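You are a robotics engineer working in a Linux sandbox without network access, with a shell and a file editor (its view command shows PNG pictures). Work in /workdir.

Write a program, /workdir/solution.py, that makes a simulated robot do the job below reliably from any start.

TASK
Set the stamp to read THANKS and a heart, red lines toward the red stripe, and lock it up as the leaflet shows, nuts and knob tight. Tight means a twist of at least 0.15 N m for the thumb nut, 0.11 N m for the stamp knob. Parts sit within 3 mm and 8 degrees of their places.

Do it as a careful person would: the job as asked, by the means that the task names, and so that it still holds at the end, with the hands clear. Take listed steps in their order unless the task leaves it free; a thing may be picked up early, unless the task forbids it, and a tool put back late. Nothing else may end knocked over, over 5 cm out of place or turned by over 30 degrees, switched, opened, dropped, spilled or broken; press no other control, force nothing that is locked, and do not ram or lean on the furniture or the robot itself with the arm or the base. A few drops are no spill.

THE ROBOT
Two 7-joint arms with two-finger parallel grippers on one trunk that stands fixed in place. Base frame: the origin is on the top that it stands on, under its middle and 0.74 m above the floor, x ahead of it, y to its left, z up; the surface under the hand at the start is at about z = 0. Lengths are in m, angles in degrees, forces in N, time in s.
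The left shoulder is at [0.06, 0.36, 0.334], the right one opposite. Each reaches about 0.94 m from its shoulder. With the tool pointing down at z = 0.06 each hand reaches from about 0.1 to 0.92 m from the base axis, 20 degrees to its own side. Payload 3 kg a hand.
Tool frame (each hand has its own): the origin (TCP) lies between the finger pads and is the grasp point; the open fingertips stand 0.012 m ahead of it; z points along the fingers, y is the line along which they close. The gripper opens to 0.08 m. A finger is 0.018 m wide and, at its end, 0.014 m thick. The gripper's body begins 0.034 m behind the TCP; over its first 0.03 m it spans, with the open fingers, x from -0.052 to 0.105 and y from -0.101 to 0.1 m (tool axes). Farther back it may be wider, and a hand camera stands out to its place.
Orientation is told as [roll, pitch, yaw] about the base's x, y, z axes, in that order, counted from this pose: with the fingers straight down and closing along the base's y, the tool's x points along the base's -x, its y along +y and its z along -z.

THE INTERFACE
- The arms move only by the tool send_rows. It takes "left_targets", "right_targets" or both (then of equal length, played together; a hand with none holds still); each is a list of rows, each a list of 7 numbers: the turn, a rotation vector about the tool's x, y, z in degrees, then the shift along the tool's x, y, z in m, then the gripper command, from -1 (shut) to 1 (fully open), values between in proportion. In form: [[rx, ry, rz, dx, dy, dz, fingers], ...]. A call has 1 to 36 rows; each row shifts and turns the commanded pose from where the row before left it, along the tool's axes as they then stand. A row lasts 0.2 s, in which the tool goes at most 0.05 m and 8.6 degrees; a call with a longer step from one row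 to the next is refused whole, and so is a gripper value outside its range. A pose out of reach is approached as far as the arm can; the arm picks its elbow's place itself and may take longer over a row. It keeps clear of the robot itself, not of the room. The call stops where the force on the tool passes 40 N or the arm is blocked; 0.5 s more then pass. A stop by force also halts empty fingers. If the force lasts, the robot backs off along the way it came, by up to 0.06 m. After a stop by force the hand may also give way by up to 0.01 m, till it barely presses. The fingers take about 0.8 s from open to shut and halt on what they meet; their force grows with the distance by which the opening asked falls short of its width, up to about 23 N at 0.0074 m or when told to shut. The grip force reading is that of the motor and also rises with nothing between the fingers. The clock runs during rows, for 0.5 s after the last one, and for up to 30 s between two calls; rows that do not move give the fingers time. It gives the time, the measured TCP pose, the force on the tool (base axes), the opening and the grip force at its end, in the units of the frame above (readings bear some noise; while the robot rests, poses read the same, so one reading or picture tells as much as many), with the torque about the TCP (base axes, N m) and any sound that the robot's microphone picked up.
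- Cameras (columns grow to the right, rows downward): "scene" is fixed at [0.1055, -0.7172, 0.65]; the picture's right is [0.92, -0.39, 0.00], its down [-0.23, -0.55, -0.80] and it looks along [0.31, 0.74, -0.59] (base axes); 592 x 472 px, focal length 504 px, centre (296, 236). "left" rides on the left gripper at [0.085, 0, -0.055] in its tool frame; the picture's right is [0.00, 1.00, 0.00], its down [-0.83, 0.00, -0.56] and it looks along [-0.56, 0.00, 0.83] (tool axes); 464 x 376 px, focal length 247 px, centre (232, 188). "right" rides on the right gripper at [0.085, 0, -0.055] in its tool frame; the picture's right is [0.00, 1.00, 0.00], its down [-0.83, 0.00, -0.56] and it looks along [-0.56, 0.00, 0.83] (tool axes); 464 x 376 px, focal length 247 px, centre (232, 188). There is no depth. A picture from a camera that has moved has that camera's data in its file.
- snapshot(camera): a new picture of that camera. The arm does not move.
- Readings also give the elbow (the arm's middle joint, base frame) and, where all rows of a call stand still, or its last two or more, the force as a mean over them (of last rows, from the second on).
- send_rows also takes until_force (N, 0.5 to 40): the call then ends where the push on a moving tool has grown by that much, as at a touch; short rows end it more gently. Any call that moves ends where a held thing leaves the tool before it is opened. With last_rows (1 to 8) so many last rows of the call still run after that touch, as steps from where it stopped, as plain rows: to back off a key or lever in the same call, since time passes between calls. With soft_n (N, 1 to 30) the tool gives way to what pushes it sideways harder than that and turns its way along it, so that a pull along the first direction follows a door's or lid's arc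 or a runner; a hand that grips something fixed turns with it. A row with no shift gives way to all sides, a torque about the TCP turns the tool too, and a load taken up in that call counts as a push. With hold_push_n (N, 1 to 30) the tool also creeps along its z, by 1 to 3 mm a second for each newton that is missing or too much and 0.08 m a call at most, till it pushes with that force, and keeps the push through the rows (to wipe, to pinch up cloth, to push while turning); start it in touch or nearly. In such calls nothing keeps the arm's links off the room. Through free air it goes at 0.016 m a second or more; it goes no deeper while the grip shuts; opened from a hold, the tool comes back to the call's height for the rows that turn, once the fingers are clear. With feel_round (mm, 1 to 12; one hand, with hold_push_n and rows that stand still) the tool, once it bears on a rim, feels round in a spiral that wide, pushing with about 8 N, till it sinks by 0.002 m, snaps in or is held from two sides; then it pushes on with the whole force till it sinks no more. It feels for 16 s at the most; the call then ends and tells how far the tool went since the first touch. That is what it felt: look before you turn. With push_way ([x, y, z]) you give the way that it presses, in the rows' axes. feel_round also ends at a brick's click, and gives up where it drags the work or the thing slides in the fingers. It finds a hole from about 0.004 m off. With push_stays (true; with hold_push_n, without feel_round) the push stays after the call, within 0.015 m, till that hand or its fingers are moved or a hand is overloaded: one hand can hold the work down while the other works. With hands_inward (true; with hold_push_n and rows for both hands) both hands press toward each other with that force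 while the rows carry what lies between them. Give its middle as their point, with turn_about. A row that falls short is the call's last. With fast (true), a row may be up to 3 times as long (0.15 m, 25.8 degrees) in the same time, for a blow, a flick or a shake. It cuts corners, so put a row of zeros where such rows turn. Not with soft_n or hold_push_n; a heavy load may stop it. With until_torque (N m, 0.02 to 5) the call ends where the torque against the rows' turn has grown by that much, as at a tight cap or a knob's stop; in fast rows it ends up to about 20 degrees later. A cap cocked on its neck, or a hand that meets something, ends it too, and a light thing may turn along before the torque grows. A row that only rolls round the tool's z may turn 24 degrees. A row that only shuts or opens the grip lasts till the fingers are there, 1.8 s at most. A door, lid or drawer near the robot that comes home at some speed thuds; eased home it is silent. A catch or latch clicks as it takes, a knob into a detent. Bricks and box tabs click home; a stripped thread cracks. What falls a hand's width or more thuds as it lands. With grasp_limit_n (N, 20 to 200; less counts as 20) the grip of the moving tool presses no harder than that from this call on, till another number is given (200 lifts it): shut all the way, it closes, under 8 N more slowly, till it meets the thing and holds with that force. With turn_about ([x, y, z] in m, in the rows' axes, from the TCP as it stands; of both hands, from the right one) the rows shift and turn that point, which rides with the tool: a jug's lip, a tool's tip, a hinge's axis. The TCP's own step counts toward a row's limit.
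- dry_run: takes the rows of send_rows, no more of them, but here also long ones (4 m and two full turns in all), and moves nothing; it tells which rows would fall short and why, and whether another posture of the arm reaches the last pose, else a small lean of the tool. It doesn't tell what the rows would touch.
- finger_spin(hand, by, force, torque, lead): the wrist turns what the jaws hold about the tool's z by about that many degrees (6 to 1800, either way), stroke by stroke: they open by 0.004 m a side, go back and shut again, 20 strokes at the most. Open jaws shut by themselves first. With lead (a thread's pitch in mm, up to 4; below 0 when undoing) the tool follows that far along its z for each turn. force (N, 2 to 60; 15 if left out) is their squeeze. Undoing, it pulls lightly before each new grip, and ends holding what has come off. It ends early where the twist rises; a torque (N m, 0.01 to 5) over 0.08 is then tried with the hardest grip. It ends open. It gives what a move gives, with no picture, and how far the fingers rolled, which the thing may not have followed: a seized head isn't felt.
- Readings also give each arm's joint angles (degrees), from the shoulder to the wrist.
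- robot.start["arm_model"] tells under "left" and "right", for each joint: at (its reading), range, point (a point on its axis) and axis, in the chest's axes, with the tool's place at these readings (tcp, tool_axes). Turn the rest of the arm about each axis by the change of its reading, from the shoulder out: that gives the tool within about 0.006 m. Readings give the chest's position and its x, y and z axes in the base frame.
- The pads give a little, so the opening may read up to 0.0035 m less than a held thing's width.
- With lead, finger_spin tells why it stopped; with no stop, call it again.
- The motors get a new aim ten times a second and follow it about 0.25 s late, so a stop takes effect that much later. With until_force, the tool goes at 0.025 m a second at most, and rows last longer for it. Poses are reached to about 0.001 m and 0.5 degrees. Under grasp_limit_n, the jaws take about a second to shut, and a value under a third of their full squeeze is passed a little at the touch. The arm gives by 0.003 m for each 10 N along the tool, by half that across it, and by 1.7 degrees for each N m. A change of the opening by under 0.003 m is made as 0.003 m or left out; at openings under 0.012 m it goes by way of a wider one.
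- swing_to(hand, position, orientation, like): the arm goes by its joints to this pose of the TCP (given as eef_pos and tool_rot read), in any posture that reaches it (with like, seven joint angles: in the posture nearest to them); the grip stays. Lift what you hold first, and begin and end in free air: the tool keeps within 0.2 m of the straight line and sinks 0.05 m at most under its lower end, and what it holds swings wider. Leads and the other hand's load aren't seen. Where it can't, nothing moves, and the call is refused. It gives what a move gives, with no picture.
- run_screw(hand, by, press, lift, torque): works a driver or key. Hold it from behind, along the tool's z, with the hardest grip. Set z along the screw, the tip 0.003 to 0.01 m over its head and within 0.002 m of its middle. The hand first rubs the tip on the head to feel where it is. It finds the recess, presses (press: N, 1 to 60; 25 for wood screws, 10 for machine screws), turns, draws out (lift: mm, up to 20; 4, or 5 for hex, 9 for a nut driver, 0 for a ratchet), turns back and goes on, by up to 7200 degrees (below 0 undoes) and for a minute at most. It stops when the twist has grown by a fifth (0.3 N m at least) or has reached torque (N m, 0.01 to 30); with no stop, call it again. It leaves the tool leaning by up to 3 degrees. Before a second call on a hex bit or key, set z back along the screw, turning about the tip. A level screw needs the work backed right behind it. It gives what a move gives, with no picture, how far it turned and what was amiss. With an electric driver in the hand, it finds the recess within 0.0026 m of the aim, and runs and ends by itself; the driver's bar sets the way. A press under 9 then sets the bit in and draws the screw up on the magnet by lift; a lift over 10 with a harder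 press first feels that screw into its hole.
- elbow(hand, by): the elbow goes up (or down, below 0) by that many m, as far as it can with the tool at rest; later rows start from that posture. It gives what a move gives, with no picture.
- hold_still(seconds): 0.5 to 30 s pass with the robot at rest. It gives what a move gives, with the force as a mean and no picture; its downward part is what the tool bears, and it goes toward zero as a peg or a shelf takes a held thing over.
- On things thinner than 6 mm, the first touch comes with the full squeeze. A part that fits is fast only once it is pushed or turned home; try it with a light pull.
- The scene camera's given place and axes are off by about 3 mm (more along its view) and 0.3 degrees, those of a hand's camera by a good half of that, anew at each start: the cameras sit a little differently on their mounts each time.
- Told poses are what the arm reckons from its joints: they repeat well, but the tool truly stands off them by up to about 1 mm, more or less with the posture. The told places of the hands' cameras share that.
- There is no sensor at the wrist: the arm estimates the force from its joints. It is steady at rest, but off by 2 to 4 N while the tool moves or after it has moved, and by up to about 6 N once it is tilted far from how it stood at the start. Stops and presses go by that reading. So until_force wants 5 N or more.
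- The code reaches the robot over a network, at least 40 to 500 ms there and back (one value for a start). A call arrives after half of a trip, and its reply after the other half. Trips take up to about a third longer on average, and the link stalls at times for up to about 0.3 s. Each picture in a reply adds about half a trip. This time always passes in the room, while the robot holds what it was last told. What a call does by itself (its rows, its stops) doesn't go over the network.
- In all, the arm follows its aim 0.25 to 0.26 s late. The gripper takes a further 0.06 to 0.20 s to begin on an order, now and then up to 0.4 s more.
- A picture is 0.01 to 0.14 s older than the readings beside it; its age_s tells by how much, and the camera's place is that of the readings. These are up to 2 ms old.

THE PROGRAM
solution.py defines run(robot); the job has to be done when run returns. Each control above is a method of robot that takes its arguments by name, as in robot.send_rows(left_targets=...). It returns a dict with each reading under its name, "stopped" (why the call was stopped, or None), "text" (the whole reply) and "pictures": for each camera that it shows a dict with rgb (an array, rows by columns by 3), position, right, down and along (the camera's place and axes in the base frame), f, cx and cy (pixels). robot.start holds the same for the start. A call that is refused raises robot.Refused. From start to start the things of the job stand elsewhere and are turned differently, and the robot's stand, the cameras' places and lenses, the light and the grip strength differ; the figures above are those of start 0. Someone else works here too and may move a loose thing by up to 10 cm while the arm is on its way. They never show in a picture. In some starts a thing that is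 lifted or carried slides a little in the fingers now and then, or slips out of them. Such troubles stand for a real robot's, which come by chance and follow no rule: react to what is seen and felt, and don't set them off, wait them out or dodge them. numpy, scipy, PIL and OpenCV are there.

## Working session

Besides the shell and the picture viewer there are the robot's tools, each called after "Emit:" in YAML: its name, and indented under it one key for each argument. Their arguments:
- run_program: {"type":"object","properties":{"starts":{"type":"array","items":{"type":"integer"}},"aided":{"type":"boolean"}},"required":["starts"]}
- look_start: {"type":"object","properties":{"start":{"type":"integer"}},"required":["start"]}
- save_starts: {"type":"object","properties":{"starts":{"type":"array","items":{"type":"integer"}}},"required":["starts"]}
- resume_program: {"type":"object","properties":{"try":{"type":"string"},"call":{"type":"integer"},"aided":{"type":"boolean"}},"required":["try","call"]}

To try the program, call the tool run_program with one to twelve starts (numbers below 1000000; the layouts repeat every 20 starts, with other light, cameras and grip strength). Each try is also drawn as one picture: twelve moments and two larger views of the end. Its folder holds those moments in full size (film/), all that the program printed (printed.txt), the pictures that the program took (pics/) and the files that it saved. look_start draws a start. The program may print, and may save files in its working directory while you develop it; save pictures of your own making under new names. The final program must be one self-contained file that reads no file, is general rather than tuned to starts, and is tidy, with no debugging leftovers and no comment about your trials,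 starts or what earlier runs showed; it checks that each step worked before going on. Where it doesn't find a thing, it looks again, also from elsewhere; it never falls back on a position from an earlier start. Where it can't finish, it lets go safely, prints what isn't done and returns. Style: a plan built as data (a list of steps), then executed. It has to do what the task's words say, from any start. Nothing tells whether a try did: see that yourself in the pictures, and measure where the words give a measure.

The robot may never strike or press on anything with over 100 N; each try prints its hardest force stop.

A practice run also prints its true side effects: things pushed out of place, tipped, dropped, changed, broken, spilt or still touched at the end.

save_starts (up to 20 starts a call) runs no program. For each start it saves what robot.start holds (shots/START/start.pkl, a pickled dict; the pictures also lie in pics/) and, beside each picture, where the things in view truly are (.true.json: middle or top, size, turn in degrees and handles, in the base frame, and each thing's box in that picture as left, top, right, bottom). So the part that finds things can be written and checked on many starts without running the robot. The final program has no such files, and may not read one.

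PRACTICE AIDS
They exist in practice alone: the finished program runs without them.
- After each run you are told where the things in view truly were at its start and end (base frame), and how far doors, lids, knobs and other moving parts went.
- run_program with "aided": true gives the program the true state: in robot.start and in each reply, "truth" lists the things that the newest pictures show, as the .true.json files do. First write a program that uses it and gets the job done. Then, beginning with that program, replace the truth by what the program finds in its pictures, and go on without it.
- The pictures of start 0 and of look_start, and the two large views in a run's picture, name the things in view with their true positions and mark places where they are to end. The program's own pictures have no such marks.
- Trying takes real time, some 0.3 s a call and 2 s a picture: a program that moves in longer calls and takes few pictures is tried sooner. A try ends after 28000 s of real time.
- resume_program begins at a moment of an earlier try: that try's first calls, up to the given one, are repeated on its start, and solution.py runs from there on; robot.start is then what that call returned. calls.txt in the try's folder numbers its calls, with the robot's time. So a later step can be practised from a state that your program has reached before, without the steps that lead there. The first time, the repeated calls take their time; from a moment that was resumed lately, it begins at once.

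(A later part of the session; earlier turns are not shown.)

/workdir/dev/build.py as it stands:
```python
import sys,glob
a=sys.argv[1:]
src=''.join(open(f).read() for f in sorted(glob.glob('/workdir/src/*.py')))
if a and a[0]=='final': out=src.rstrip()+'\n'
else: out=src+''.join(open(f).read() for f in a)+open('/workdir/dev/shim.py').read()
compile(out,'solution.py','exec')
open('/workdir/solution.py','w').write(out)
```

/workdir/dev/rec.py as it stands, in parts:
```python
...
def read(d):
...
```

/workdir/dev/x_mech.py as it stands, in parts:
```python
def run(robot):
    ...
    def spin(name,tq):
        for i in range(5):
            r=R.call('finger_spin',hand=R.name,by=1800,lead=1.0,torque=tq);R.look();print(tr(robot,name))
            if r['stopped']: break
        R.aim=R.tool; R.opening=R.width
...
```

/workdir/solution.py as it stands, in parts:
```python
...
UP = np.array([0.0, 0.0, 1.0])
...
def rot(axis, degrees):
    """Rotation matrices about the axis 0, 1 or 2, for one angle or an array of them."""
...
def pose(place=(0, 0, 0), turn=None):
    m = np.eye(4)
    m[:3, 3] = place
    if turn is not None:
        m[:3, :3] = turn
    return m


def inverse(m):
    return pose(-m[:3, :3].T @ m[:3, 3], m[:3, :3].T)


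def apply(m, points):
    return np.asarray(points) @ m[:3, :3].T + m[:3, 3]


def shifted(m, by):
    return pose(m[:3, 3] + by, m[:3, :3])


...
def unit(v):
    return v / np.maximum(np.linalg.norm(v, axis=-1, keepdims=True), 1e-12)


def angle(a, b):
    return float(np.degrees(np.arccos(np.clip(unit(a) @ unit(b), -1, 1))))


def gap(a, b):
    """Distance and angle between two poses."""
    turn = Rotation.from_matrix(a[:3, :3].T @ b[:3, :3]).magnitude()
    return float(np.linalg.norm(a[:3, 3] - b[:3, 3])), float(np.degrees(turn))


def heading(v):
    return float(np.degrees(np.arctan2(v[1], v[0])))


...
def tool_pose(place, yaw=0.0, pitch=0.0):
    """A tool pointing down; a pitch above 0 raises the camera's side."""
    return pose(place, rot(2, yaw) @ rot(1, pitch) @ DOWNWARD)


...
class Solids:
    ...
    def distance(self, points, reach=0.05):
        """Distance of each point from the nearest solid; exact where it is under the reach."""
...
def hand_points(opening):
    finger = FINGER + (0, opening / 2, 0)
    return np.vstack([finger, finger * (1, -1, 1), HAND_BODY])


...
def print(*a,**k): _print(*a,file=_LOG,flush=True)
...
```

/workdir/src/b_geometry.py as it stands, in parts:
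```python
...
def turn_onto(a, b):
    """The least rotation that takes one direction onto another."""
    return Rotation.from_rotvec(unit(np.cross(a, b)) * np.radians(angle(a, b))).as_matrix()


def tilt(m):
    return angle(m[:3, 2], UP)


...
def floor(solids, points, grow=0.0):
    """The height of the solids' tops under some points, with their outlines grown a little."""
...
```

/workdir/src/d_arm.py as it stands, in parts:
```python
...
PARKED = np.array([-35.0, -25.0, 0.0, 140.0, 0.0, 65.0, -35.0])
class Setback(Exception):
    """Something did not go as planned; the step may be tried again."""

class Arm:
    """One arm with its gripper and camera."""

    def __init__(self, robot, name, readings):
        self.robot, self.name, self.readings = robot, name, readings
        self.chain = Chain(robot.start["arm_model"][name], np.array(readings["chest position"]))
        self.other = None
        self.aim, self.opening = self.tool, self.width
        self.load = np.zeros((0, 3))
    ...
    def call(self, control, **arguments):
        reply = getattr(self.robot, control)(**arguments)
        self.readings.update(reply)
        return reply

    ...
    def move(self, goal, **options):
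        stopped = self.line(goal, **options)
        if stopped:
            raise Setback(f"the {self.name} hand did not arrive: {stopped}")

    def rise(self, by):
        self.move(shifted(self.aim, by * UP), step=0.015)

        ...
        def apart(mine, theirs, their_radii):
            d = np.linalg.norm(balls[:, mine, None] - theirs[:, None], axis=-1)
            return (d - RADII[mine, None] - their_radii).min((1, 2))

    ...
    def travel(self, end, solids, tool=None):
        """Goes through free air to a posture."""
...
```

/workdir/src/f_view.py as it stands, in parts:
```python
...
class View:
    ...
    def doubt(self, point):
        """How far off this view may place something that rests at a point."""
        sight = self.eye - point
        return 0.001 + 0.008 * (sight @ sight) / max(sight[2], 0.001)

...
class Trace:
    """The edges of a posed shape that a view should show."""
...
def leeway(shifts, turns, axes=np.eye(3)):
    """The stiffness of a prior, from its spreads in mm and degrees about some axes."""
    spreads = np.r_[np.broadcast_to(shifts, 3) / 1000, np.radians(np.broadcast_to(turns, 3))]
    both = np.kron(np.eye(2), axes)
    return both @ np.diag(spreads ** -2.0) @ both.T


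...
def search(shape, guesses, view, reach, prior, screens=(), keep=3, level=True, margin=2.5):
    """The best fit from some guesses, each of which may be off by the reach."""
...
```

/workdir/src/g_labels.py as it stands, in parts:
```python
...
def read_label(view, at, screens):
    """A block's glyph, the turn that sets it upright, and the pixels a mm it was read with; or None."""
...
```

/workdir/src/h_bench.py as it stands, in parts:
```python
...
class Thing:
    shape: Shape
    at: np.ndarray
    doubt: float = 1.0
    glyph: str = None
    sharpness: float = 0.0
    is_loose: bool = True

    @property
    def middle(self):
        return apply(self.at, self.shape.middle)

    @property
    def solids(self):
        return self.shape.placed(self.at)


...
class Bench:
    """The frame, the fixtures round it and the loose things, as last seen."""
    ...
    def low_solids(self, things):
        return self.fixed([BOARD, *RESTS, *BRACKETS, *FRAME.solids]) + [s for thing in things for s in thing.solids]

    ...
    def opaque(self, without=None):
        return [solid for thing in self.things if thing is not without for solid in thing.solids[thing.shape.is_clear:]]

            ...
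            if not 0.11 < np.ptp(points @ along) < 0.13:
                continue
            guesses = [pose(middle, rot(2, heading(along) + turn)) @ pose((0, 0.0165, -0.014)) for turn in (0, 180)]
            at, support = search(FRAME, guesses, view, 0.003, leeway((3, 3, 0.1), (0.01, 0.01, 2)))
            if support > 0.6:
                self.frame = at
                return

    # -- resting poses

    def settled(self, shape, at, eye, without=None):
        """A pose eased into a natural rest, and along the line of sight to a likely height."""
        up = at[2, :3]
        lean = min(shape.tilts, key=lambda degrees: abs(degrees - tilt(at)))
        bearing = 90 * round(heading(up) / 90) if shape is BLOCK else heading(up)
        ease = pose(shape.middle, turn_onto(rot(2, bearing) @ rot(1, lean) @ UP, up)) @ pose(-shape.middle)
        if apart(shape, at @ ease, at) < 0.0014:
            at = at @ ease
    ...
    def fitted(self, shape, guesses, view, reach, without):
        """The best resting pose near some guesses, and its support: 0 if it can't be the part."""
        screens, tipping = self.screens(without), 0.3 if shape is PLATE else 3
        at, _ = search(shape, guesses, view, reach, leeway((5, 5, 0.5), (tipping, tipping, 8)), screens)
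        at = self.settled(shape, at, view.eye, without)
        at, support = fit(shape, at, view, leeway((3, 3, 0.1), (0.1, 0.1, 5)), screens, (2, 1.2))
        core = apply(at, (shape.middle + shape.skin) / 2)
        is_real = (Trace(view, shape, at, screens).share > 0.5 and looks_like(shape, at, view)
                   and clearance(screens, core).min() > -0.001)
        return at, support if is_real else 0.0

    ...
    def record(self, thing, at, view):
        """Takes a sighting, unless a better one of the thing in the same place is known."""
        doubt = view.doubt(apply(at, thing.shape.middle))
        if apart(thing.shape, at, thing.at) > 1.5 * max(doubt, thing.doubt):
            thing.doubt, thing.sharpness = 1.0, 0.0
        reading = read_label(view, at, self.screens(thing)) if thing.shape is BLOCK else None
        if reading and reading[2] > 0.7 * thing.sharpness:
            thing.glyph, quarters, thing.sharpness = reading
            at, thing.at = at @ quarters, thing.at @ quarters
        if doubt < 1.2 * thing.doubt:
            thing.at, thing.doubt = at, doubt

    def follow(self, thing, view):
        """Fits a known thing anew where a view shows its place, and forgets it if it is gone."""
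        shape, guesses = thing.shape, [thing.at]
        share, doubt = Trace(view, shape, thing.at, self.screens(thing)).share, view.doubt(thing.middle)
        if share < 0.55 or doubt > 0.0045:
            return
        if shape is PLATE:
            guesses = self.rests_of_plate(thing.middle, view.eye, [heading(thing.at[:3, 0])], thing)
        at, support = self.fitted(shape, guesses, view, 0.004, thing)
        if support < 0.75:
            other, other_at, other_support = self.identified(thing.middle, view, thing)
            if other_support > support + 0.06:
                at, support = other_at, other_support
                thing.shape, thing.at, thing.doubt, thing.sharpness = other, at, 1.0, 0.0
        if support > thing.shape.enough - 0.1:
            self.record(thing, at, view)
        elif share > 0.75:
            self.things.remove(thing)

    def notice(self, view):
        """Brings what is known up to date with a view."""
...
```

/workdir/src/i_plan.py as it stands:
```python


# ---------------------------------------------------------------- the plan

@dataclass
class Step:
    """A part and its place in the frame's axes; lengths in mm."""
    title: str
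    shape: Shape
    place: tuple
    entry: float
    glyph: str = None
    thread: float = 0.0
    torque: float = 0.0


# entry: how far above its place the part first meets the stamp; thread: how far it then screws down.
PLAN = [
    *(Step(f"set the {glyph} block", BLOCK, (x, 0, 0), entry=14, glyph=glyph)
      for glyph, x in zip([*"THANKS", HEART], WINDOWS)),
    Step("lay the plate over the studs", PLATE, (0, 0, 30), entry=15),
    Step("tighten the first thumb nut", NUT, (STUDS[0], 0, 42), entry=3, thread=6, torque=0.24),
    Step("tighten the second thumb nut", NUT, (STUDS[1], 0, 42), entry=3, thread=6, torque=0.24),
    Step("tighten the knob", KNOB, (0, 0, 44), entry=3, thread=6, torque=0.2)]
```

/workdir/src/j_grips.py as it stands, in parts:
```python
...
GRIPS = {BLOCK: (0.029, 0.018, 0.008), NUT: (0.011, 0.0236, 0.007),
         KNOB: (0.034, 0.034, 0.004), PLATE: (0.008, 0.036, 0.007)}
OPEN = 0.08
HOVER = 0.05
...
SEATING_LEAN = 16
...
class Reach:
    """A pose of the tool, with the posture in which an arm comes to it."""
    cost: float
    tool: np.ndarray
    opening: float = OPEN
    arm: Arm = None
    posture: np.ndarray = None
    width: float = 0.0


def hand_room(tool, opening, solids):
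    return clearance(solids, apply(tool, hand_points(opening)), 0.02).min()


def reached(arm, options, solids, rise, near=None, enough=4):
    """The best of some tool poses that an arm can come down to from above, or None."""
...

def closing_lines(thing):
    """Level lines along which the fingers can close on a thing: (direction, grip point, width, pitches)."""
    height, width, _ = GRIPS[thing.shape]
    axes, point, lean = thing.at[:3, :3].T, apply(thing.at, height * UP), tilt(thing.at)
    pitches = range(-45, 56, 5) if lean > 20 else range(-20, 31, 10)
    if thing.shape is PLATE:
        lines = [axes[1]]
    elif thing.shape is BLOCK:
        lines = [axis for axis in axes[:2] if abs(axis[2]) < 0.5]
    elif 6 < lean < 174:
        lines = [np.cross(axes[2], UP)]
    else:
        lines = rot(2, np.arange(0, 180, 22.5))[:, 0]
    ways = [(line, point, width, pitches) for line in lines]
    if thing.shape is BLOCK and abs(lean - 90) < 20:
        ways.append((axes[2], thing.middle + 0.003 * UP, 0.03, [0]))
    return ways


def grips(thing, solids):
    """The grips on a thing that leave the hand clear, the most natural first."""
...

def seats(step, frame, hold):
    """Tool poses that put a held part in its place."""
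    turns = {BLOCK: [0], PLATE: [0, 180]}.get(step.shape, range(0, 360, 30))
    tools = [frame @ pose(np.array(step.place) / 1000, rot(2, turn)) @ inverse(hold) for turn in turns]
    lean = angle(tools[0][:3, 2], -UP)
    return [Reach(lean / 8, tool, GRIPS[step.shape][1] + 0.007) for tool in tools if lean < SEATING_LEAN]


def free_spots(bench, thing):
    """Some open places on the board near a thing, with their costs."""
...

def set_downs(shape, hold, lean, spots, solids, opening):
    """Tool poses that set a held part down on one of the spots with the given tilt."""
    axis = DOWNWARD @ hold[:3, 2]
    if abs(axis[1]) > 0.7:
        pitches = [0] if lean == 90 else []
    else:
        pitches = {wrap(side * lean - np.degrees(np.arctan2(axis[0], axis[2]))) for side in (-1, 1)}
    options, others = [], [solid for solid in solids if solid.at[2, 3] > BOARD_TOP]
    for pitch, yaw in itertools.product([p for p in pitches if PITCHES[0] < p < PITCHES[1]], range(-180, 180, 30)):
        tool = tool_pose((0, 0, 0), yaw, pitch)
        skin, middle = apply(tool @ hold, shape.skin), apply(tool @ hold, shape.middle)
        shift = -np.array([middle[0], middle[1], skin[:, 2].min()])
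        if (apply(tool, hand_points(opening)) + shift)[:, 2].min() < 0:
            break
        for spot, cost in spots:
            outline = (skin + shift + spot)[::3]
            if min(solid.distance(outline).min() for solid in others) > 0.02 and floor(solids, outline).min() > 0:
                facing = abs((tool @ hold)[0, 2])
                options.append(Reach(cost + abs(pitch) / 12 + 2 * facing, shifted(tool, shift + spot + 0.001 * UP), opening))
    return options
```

```bash
cd /workdir; python3 - <<'E'
p='/workdir/src/h_bench.py'; s=open(p).read()
s=s.replace("    is_loose: bool = True\n","    is_loose: bool = True\n    last_view: View = None\n")
s=s.replace('''        doubt = view.doubt(apply(at, thing.shape.middle))
''','''        thing.last_view, doubt = view, view.doubt(apply(at, thing.shape.middle))
''')
s=s.replace("Trace(view, shape, at, screens).share > 0.5 and","Trace(view, shape, at, screens).share > 0.4 and").replace("if share < 0.55 or doubt","if share < 0.45 or doubt")
s=s.replace('''    # -- resting poses
''','''    def refit_frame(self, view, place):
        """Measures the frame anew, so that it is right at the given place in its own axes."""
        at, support = search(FRAME, [self.frame], view, 0.003, leeway((3, 3, 0.7), (0.3, 0.3, 0.7)), self.opaque())
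        if support < 0.5:
            raise Setback("the frame is not to be seen in its place")
        level = pose(self.frame[:3, 3], rot(2, heading(at[:3, 0])))
        self.frame = shifted(level, (apply(at, place) - apply(level, place)) * (1, 1, 0))

    # -- resting poses
''')
open(p,'w').write(s)
p='/workdir/src/i_plan.py'; s=open(p).read()
s=s.replace('''    """A part and its place in the frame's axes; lengths in mm."""''','''    """A part and its place in the frame's axes."""''')
s=s.replace('''    torque: float = 0.0

''','''    torque: float = 0.0

    def suits(self, thing):
        return thing.shape is self.shape and (self.glyph is None or thing.glyph == self.glyph)

''',1)
a=s.index('PLAN = [')
s=s[:a]+'''PLAN = [
    *(Step(f"set the {glyph} block", BLOCK, (x / 1000, 0, 0), entry=0.014, glyph=glyph)
      for glyph, x in zip([*"THANKS", HEART], WINDOWS)),
    Step("lay the plate over the studs", PLATE, (0, 0, 0.03), entry=0.015),
    *(Step(f"tighten the {side} thumb nut", NUT, (x / 1000, 0, 0.042), entry=0.003, thread=0.006, torque=0.24)
      for side, x in zip(("left", "right"), STUDS)),
    Step("tighten the knob", KNOB, (0, 0, 0.044), entry=0.003, thread=0.006, torque=0.2)]
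'''
open(p,'w').write(s)
p='/workdir/src/j_grips.py'; s=open(p).read()
s=s.replace("pose(np.array(step.place) / 1000, rot(2, turn))","pose(step.place, rot(2, turn))")
s=s.replace('''def closing_lines''','''def viewpoints(mount, point, distance, side, solids):
    """Tool poses whose camera sees a point from about the given side."""
    options = []
    for yaw, pitch in itertools.product(range(-180, 180, 30), range(-16, 65, 10)):
        tool = tool_pose((0, 0, 0), yaw, pitch)
        camera = tool @ mount
        sight = unit(camera[:3, 2] - 0.12 * camera[:3, 1])
        tool, off = shifted(tool, point - camera[:3, 3] - distance * sight), angle(-sight, side)
        if off < 28 and hand_room(tool, OPEN, solids) > 0.012:
            options.append(Reach(off / 25 + abs(pitch) / 60 + abs(yaw) / 360, tool))
    return options


def closing_lines''')
s=s.replace('''def seats(step''','''def pinched(thing, tool):
    """A thing's pose in the tool's axes once the fingers have squared and centred it."""
    hold = inverse(tool) @ thing.at
    axes = hold[:3, :3].T
    if thing.shape is BLOCK:
        line = axes[np.abs(axes[:, 1]).argmax()]
        hold = pose(turn=turn_onto(line, line * (0, 1, 0))) @ hold
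    else:
        line = axes[0 if thing.shape is PLATE else 2]
        hold = pose(turn=turn_onto(line, line * (1, 0, 1))) @ hold
    return shifted(hold, -apply(hold, thing.shape.middle) * (0, 1, 0))


def measured_hold(shape, hold, view, screens):
    """A held part's pose in the tool's axes as a view shows it, slid or not, and its support."""
    sideways, rolling = (1.0, 5.0) if shape is PLATE else (0.4, 1.0)
    prior = leeway((2, sideways, 0.7), (rolling, 3, 0.7), view.tool[:3, :3])
    ranked = []
    for x, z, pitch in itertools.product((0, -0.004, 0.004), (0, 0.004), (0, -12, 12)):
        guess = view.tool @ pose((x, 0, z), rot(1, pitch)) @ hold
        at, support = fit(shape, guess, view, prior, screens, (6, 4, 2, 1.2))
        ranked.append((support - 0.02 * np.count_nonzero((x, z, pitch)), inverse(view.tool) @ at))
    support, hold = max(ranked, key=lambda pair: pair[0])
    return hold, support


def seats(step''')
open(p,'w').write(s)
E
cat > src/k_job.py <<'E'


# ---------------------------------------------------------------- doing the job

FAR, CLOSE = 0.26, 0.16
FIRST_LOOKS = [(0.33, 0.0), (0.3, 0.15), (0.3, -0.15), (0.3, 0.3), (0.3, -0.3), (0.38, 0.07), (0.38, -0.07)]
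# Where the camera is aimed, in the frame's axes: over the board, and then all round it.
SURVEY = [(0, -0.13), (-0.19, -0.13), (-0.38, -0.13), (-0.38, 0.05), (-0.19, 0.05),
          (0, 0.05), (0.19, 0.05), (0.38, 0.05), (0.38, -0.13), (0.19, -0.13)]
WIDER_SURVEY = list(itertools.product((-0.57, -0.45, -0.28, -0.1, 0.1, 0.28, 0.45, 0.57), (-0.22, -0.04, 0.13)))
ATTEMPTS = 12


class Job:
    """Carries out the plan with one arm at a time, while the other is parked."""

    def __init__(self, robot):
        readings = dict(robot.start)
        self.arms = [Arm(robot, name, readings) for name in ("left", "right")]
        self.arms[0].other, self.arms[1].other = self.arms[::-1]
        self.bench = Bench()
        self.arm = self.held = self.hold = self.grip = self.last_place = None

    # -- moving and looking

    def park(self):
        if self.arm:
            self.arm.travel(PARKED, self.bench.solids())
            self.arm = None

    def go(self, reach, rise=0.0):
        if self.arm is not reach.arm:
            self.park()
            self.arm = reach.arm
        self.arm.travel(reach.posture, self.bench.solids(self.held), shifted(reach.tool, rise * UP))

    def best_reach(self, options_of, rise=0.0):
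        """The best of the poses open to either arm; the one at work is preferred."""
        found = [reached(arm, options_of(arm), self.bench.solids(), rise, arm.joints) for arm in self.arms]
        return min(filter(None, found), key=lambda reach: reach.cost + 1.5 * (reach.arm is not self.arm), default=None)

    def look(self):
        view = self.arm.look()
        if self.held:
            self.check_width()
            hold, support = measured_hold(self.held.shape, self.hold, view, self.bench.screens(self.held))
            if support < 0.45:
                raise Setback(f"the {self.held.shape.name} is not to be made out in the fingers")
            self.carry(hold)
        self.bench.notice(view)
        return view

    def look_at(self, point, distance, side=UP):
        """Takes a view of a point, or gives None if neither camera gets there."""
        reach = self.best_reach(lambda arm: viewpoints(arm.mount, point, distance, side, self.bench.solids()))
        if reach:
            self.go(reach)
            return self.look()

    def survey(self):
        for self.arm in self.arms:
            self.arm.grip(OPEN)
            self.arm.rise(max(0.0, 0.33 - self.arm.tool[2, 3]))
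            self.park()
        for x, y in FIRST_LOOKS:
            if self.bench.frame is None:
                self.look_at(np.array([x, y, 0.0]), 0.3)
        if self.bench.frame is None:
            raise Setback("the frame is not to be found")
        for x, y in SURVEY:
            self.look_at(apply(self.bench.frame, (x, y, 0)), FAR)

    # -- finding parts

    def unread_blocks(self):
        return [thing for thing in self.bench.things if thing.shape is BLOCK and thing.is_loose and not thing.sharpness]

    def searches(self, step):
        """Ever wider ways to look for a step's part: (point, distance, side)."""
        places = [apply(self.bench.frame, (x, y, 0)) for x, y in SURVEY]
        if self.last_place is not None:
            places = [self.last_place] + sorted(places, key=lambda place: np.linalg.norm(place - self.last_place))
        places += [apply(self.bench.frame, (x, y, 0)) for x, y in WIDER_SURVEY]
        tried = []
        for place in places:
            while step.glyph and (blocks := [block for block in self.unread_blocks() if block not in tried]):
                tried.append(blocks[0])
                yield blocks[0].middle, CLOSE, unit(blocks[0].at[:3, 2] + 1.05 * UP)
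            if step.glyph and len(self.unread_blocks()) + len(self.read_glyphs()) >= len(LABELS):
                return
            yield place, FAR, UP

    def read_glyphs(self):
        return {thing.glyph for thing in self.bench.things if thing.shape is BLOCK and thing.sharpness}

    def seen_closely(self, thing):
        """Looks at a thing from close by; it is forgotten if it doesn't show."""
        self.last_place = thing.middle
        view = self.look_at(thing.middle, CLOSE) or self.look_at(thing.middle, FAR)
        if thing in self.bench.things and thing.last_view is not view:
            self.bench.things.remove(thing)
        return thing in self.bench.things

    def find(self, step):
        """The thing that a step calls for; failing that, a block whose label can't be seen."""
        home = apply(self.bench.frame, step.place)
        for way in itertools.chain(self.searches(step), [None]):
            for _ in range(4):
                things = [thing for thing in self.bench.things if thing.is_loose and step.suits(thing)]
                thing = min(things, key=lambda thing: np.linalg.norm(thing.middle - home), default=None)
                if thing and self.seen_closely(thing) and step.suits(thing):
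                    return thing
            if way:
                self.look_at(*way)
        for thing in self.unread_blocks() if step.glyph else []:
            if self.seen_closely(thing) and thing in self.unread_blocks():
                return thing
        raise NotFound(f"no {step.shape.name} for it is to be found")

    # -- taking

    def destinations(self, thing, step, may_seat):
        """Where a thing can go, the best first: functions from its pose in the hand to tool poses."""
        if may_seat and step.suits(thing) and (thing.sharpness or not step.glyph):
            yield lambda hold, opening: seats(step, self.bench.frame, hold)
        spots, solids = free_spots(self.bench, thing), self.bench.solids(thing)
        for lean in thing.shape.tilts:
            yield lambda hold, opening: set_downs(thing.shape, hold, lean, spots, solids, opening)

    def choose_grip(self, thing, step):
        """The arm and grip with which a thing gets nearest to its place."""
        solids, others = self.bench.solids(), self.bench.solids(thing)
        options = grips(thing, solids)
        for destination in self.destinations(thing, step, True):
            plans = []
            for grip in options:
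                targets = destination(pinched(thing, grip.tool), grip.opening)
                for arm in self.arms if targets else []:
                    take = reached(arm, [grip], solids, HOVER, arm.joints)
                    give = take and reached(arm, targets, others, HOVER, take.posture, enough=3)
                    if give:
                        plans.append((take.cost + give.cost + 0.5 * (arm is not self.arm) + arm.random.uniform(0, 0.3), take))
                if len(plans) >= 10:
                    break
            if plans:
                return min(plans, key=lambda plan: plan[0])[1]
        raise Setback(f"no hand gets at the {thing.shape.name}")

    def take(self, thing, step):
        planned, expected = self.choose_grip(thing, step), thing.at
        self.go(planned, HOVER)
        self.look()
        if thing not in self.bench.things or apart(thing.shape, thing.at, expected) > 0.006:
            raise Setback(f"the {thing.shape.name} is no longer where it was")
        options = [grip for grip in grips(thing, self.bench.solids()) if gap(grip.tool, planned.tool)[1] < 9]
        if not options:
            raise Setback(f"the chosen grip on the {thing.shape.name} is not clear")
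        arm, self.grip = self.arm, min(options, key=lambda grip: gap(grip.tool, planned.tool)[1] + grip.cost / 10)
        arm.opening = self.grip.opening
        arm.move(shifted(self.grip.tool, HOVER * UP), rests=3)
        arm.move(shifted(self.grip.tool, 0.035 * UP), step=0.008)
        if arm.line(self.grip.tool, step=0.003, rests=1, until_force=8):
            if gap(arm.tool, self.grip.tool)[0] > 0.003:
                raise Setback(f"the fingers met something on their way to the {thing.shape.name}")
            arm.rise(0.001)
        arm.grip(0.0)
        if not self.grips_right():
            arm.grip(self.grip.opening)
            raise Setback(f"the fingers missed the {thing.shape.name}")
        self.held, thing.is_loose = thing, False
        self.carry(pinched(thing, arm.tool))
        arm.move(shifted(arm.aim, HOVER * UP), step=0.006)

    def grips_right(self):
        return -0.0045 < self.arm.width - self.grip.width < 0.0025

    def check_width(self):
        if not self.grips_right():
            raise Setback(f"the {self.held.shape.name} has slipped")

    def carry(self, hold):
        self.hold, self.held.at = hold, self.arm.tool @ hold
        self.arm.load = apply(hold, self.held.shape.skin)

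    # -- putting

    def let_go(self, opening):
        thing = self.held
        thing.at, thing.doubt, thing.is_loose = self.arm.tool @ self.hold, 0.003, True
        self.held, self.arm.load, self.last_place = None, np.zeros((0, 3)), thing.middle
        self.arm.grip(opening)

    def withdraw(self):
        """Lifts the hand clear of everything and, if it is empty, opens it."""
        lowest = apply(self.arm.tool, np.vstack([hand_points(self.arm.width), self.arm.load]))[:, 2].min()
        tops = floor(self.bench.low_solids(t for t in self.bench.things if t is not self.held),
                     self.arm.tool[None, :3, 3], 0.01)
        self.arm.move(shifted(self.arm.aim, max(0.0, max(0.07, tops[0] + 0.025) - lowest) * UP), step=0.008)
        if not self.held:
            self.arm.grip(OPEN)

    def deliver(self, step, may_seat):
        """Takes the held thing to its place or, failing that, to an open spot; tells if it is home."""
        self.look()
        solids = self.bench.solids(self.held)
        for destination in self.destinations(self.held, step, may_seat):
            reach = reached(self.arm, destination(self.hold, self.grip.opening), solids, HOVER, self.arm.joints)
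            if reach and reach.is_seat:
                return self.seat(step, reach)
            if reach:
                return self.set_down(reach)
        self.put_back()

    def set_down(self, reach):
        arm = self.arm
        target = reach.tool @ self.hold
        self.go(reach, HOVER)
        self.look()
        tool = target @ inverse(self.hold)
        others = [solid for thing in self.bench.things if thing is not self.held for solid in thing.solids]
        if (hand_room(tool, reach.opening, self.bench.solids(self.held)) < 0
                or min(solid.distance(apply(target, self.held.shape.skin)).min() for solid in others) < 0.005):
            raise Setback("the open spot is no longer clear")
        arm.move(shifted(tool, HOVER * UP))
        arm.move(shifted(tool, 0.008 * UP), step=0.006, until_force=10)
        if arm.line(shifted(tool, -0.001 * UP), step=0.001, rests=1, until_force=5):
            arm.rise(0.0006)
        self.let_go(reach.opening)
        self.withdraw()

    def put_back(self):
        """Sets the held thing down where it was taken from."""
        arm = self.arm
        reach = reached(arm, [replace(self.grip, opening=arm.width)], self.bench.solids(self.held), HOVER, arm.joints)
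        if reach:
            self.go(reach, HOVER)
        arm.line(shifted(arm.aim, (self.grip.tool[2, 3] - arm.aim[2, 3]) * UP), step=0.002, until_force=6)
        self.let_go(self.grip.opening)
        self.withdraw()

    def seat(self, step, reach):
        arm, bench, tool = self.arm, self.bench, reach.tool
        place = inverse(bench.frame) @ tool @ self.hold
        self.go(reach, HOVER)
        for height in (HOVER, step.entry + 0.012):
            arm.move(shifted(tool, height * UP), step=0.008, rests=1)
            bench.refit_frame(self.look(), step.place)
            tool = bench.frame @ place @ inverse(self.hold)
            if (angle(tool[:3, 2], -UP) > SEATING_LEAN + 5
                    or hand_room(tool, reach.opening, bench.solids(self.held)) < 0):
                raise Setback(f"the {step.shape.name} has slid too far in the fingers")
            if height == HOVER:
                arm.move(shifted(tool, height * UP))
        arm.move(shifted(tool, (step.entry + 0.004) * UP), step=0.004, rests=1)
        arm.line(shifted(tool, -0.001 * UP), step=0.001, rests=1, until_force=6)
        if step.thread or arm.tool[2, 3] > tool[2, 3] + 0.003:
            arm.line(arm.aim, rests=2, hold_push_n=6, feel_round=4, push_way=(-arm.aim[2, :3]).tolist())
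        self.check_width()
        if arm.tool[2, 3] > tool[2, 3] + 0.002:
            raise Setback(f"the {step.shape.name} does not go home")
        self.let_go(reach.opening)
        if step.thread:
            self.screw_down(step)
        self.withdraw()
        return self.confirm(step)

    def screw_down(self, step):
        """Turns a part that rests on its stud till it is tight."""
        arm = self.arm
        centre = apply(self.bench.frame, step.place) + max(0.014, GRIPS[step.shape][0]) * UP
        arm.move(tool_pose(centre, heading(-arm.aim[:3, 0])), step=0.002, rests=1)
        for _ in range(8):
            stopped = arm.call("finger_spin", hand=arm.name, by=1800, lead=1.0, torque=step.torque)["stopped"]
            arm.aim, arm.opening = arm.tool, arm.width
            if stopped or arm.tool[2, 3] < centre[2] - step.thread - 0.0015:
                break
        if "torque" not in (stopped or ""):
            raise Setback(f"the {step.shape.name} does not tighten: {stopped}")

    def confirm(self, step):
        """Checks by eye that a part sits in its place, and counts it as fixed there."""
        bench, view = self.bench, self.arm.look()
        home = bench.frame @ pose(np.array(step.place) - step.thread * UP)
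        thing = min((thing for thing in bench.things if thing.is_loose and thing.shape is step.shape),
                    key=lambda thing: np.linalg.norm(thing.at[:3, 3] - home[:3, 3]))
        screens = bench.screens(thing)
        at, support = fit(step.shape, home, view, leeway(0.7, (1, 1, 2)), screens, (5, 3, 2, 1.2))
        reading = read_label(view, at, screens) if step.glyph else None
        if support < 0.45 or apart(step.shape, at, home) > 0.0025:
            raise Setback(f"the {step.shape.name} does not sit in its place")
        if step.glyph and (not reading or reading[0] != step.glyph or reading[1][0, 0] < 0.5):
            raise Setback("the block does not read as it should")
        thing.at, thing.is_loose = home, False
        return True

    # -- whole steps

    def recover(self):
        """Gets the hand into free air after a setback, and notes a lost part."""
        if not self.arm:
            return
        if self.held and self.arm.width < self.grip.width / 2:
            self.last_place = self.arm.tool[:3, 3] * (1, 1, 0)
            self.bench.things.remove(self.held)
            self.held, self.arm.load = None, np.zeros((0, 3))
        self.withdraw()

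    def do(self, step):
        self.last_place, failures = None, 0
        for _ in range(ATTEMPTS):
            try:
                if not self.held:
                    self.take(self.find(step), step)
                    failures = 0
                if failures > 2:
                    self.put_back()
                elif self.deliver(step, may_seat=failures < 2):
                    return
            except Setback as setback:
                print(f"{step.title}: {setback}")
                failures += 1
                self.recover()
        raise Setback("it failed too often")

    def finish(self):
        if self.held:
            self.put_back()
        self.park()


def run(robot):
    job, undone = Job(robot), list(PLAN)
    try:
        job.survey()
        while undone:
            job.do(undone[0])
            print(f"done: {undone.pop(0).title}")
    except (Setback, NotFound) as reason:
        print(f"stopped: {reason}")
        print("not done: " + "; ".join(step.title for step in undone))
    job.finish()
E
python3 - <<'E'
p='/workdir/src/d_arm.py'; s=open(p).read()
s=s.replace('''class Arm:''','''class NotFound(Exception):
    """Something that the job needs is nowhere to be seen."""


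class Arm:''')
open(p,'w').write(s)
p='/workdir/src/j_grips.py'; s=open(p).read()
s=s.replace("    width: float = 0.0\n","    width: float = 0.0\n    is_seat: bool = False\n").replace("GRIPS[step.shape][1] + 0.007) for tool","GRIPS[step.shape][1] + 0.007, is_seat=True) for tool")
open(p,'w').write(s)
E
cat > dev/x_log.py <<'E'


# ======== development logging
import time as _t2
def _truth(job,thing):
    T=[t for t in job.arms[0].robot.last.get('truth',[]) if thing.shape.name in t['name'] and not 'frame' in t['name']]
    t=min(T,key=lambda t:np.linalg.norm(thing.middle-t['centre']),default=None)
    if t is None: return ''
    e=(thing.middle-t['centre'])*1000
    return f"| {t['name']} err(tool) {(e@job.arm.tool[:3,:3]).round(1)} tilt {tilt(thing.at):.1f}/{t['tilt']} yaw {heading(thing.at[:3,0]):.1f}/{t['yaw']}"
def _wrap(cls,name,after=None):
    f=getattr(cls,name)
    def g(self,*a,**k):
        t=_t2.process_time()
        if not after: print('>',name,*[getattr(x,'title',None) or getattr(getattr(x,'shape',None),'name','') for x in a])
        r=f(self,*a,**k)
        if after: print(f'< {name} cpu{_t2.process_time()-t:.1f}',after(self,r,*a))
        return r
    setattr(cls,name,g)
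def _desc(t): return f"{t.glyph or t.shape.name}@{t.middle.round(3).tolist()}t{tilt(t.at):.0f}".replace(' ','')
for _n in('take','seat','set_down','put_back','screw_down','confirm','recover','do'): _wrap(Job,_n)
_wrap(Job,'survey',lambda s,r:' '.join(map(_desc,s.bench.things))+f' frame {s.bench.frame[:3,3]}')
_wrap(Job,'find',lambda s,r,st:_desc(r)+_truth(s,r))
_wrap(Job,'choose_grip',lambda s,r,*a:f"{r.arm.name} cost{r.cost:.1f} open{r.opening:.3f} z{r.tool[2,3]:.4f} lean{angle(r.tool[:3,2],-UP):.0f}")
_wrap(Job,'look',lambda s,r:(f"n{len(s.bench.things)} "+(f"hold {(s.hold[:3,3]*1000).round(1)} ax{np.degrees(np.arcsin(s.hold[:2,2])).round(1)} {_truth(s,s.held)}" if s.held else '')))
_wrap(Bench,'refit_frame',lambda s,r,*a:f"{s.frame[:3,3]} {heading(s.frame[:3,0]):.2f}")
_mh=measured_hold
def measured_hold(*a):
    h,s=_mh(*a); print(f'  hold support {s:.2f} moved {((h-a[1])[:3,3]*1000).round(1)} {gap(h,a[1])[1]:.1f}deg'); return h,s
E
python3 dev/build.py dev/x_log.py && wc -l solution.py
```

```text
1790 solution.py
```

```bash
cd /workdir && wc -l src/* dev/*.py
```

```text
    17 src/a_head.py
   152 src/b_geometry.py
   103 src/c_kinematics.py
   223 src/d_arm.py
   157 src/e_shapes.py
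   209 src/f_view.py
    62 src/g_labels.py
   270 src/h_bench.py
    27 src/i_plan.py
   161 src/j_grips.py
   341 src/k_job.py
    21 dev/base0.py
    41 dev/base1.py
     7 dev/build.py
    56 dev/data.py
    17 dev/kin0.py
    17 dev/mont.py
    18 dev/pv.py
    15 dev/rec.py
    39 dev/shim.py
    26 dev/t_bench.py
    27 dev/t_cand.py
    26 dev/t_det.py
    14 dev/t_det2.py
    17 dev/t_err.py
    20 dev/t_fix.py
    39 dev/t_geom.py
    21 dev/t_kin.py
    22 dev/t_label.py
    26 dev/t_label0.py
    12 dev/t_label2.py
    32 dev/t_label3.py
    15 dev/t_lying.py
    17 dev/t_plate0.py
    26 dev/t_swing.py
    21 dev/x_common.py
    41 dev/x_data.py
    29 dev/x_log.py
    28 dev/x_mech.py
    13 dev/x_probe.py
    22 dev/x_swing.py
  2447 total
```

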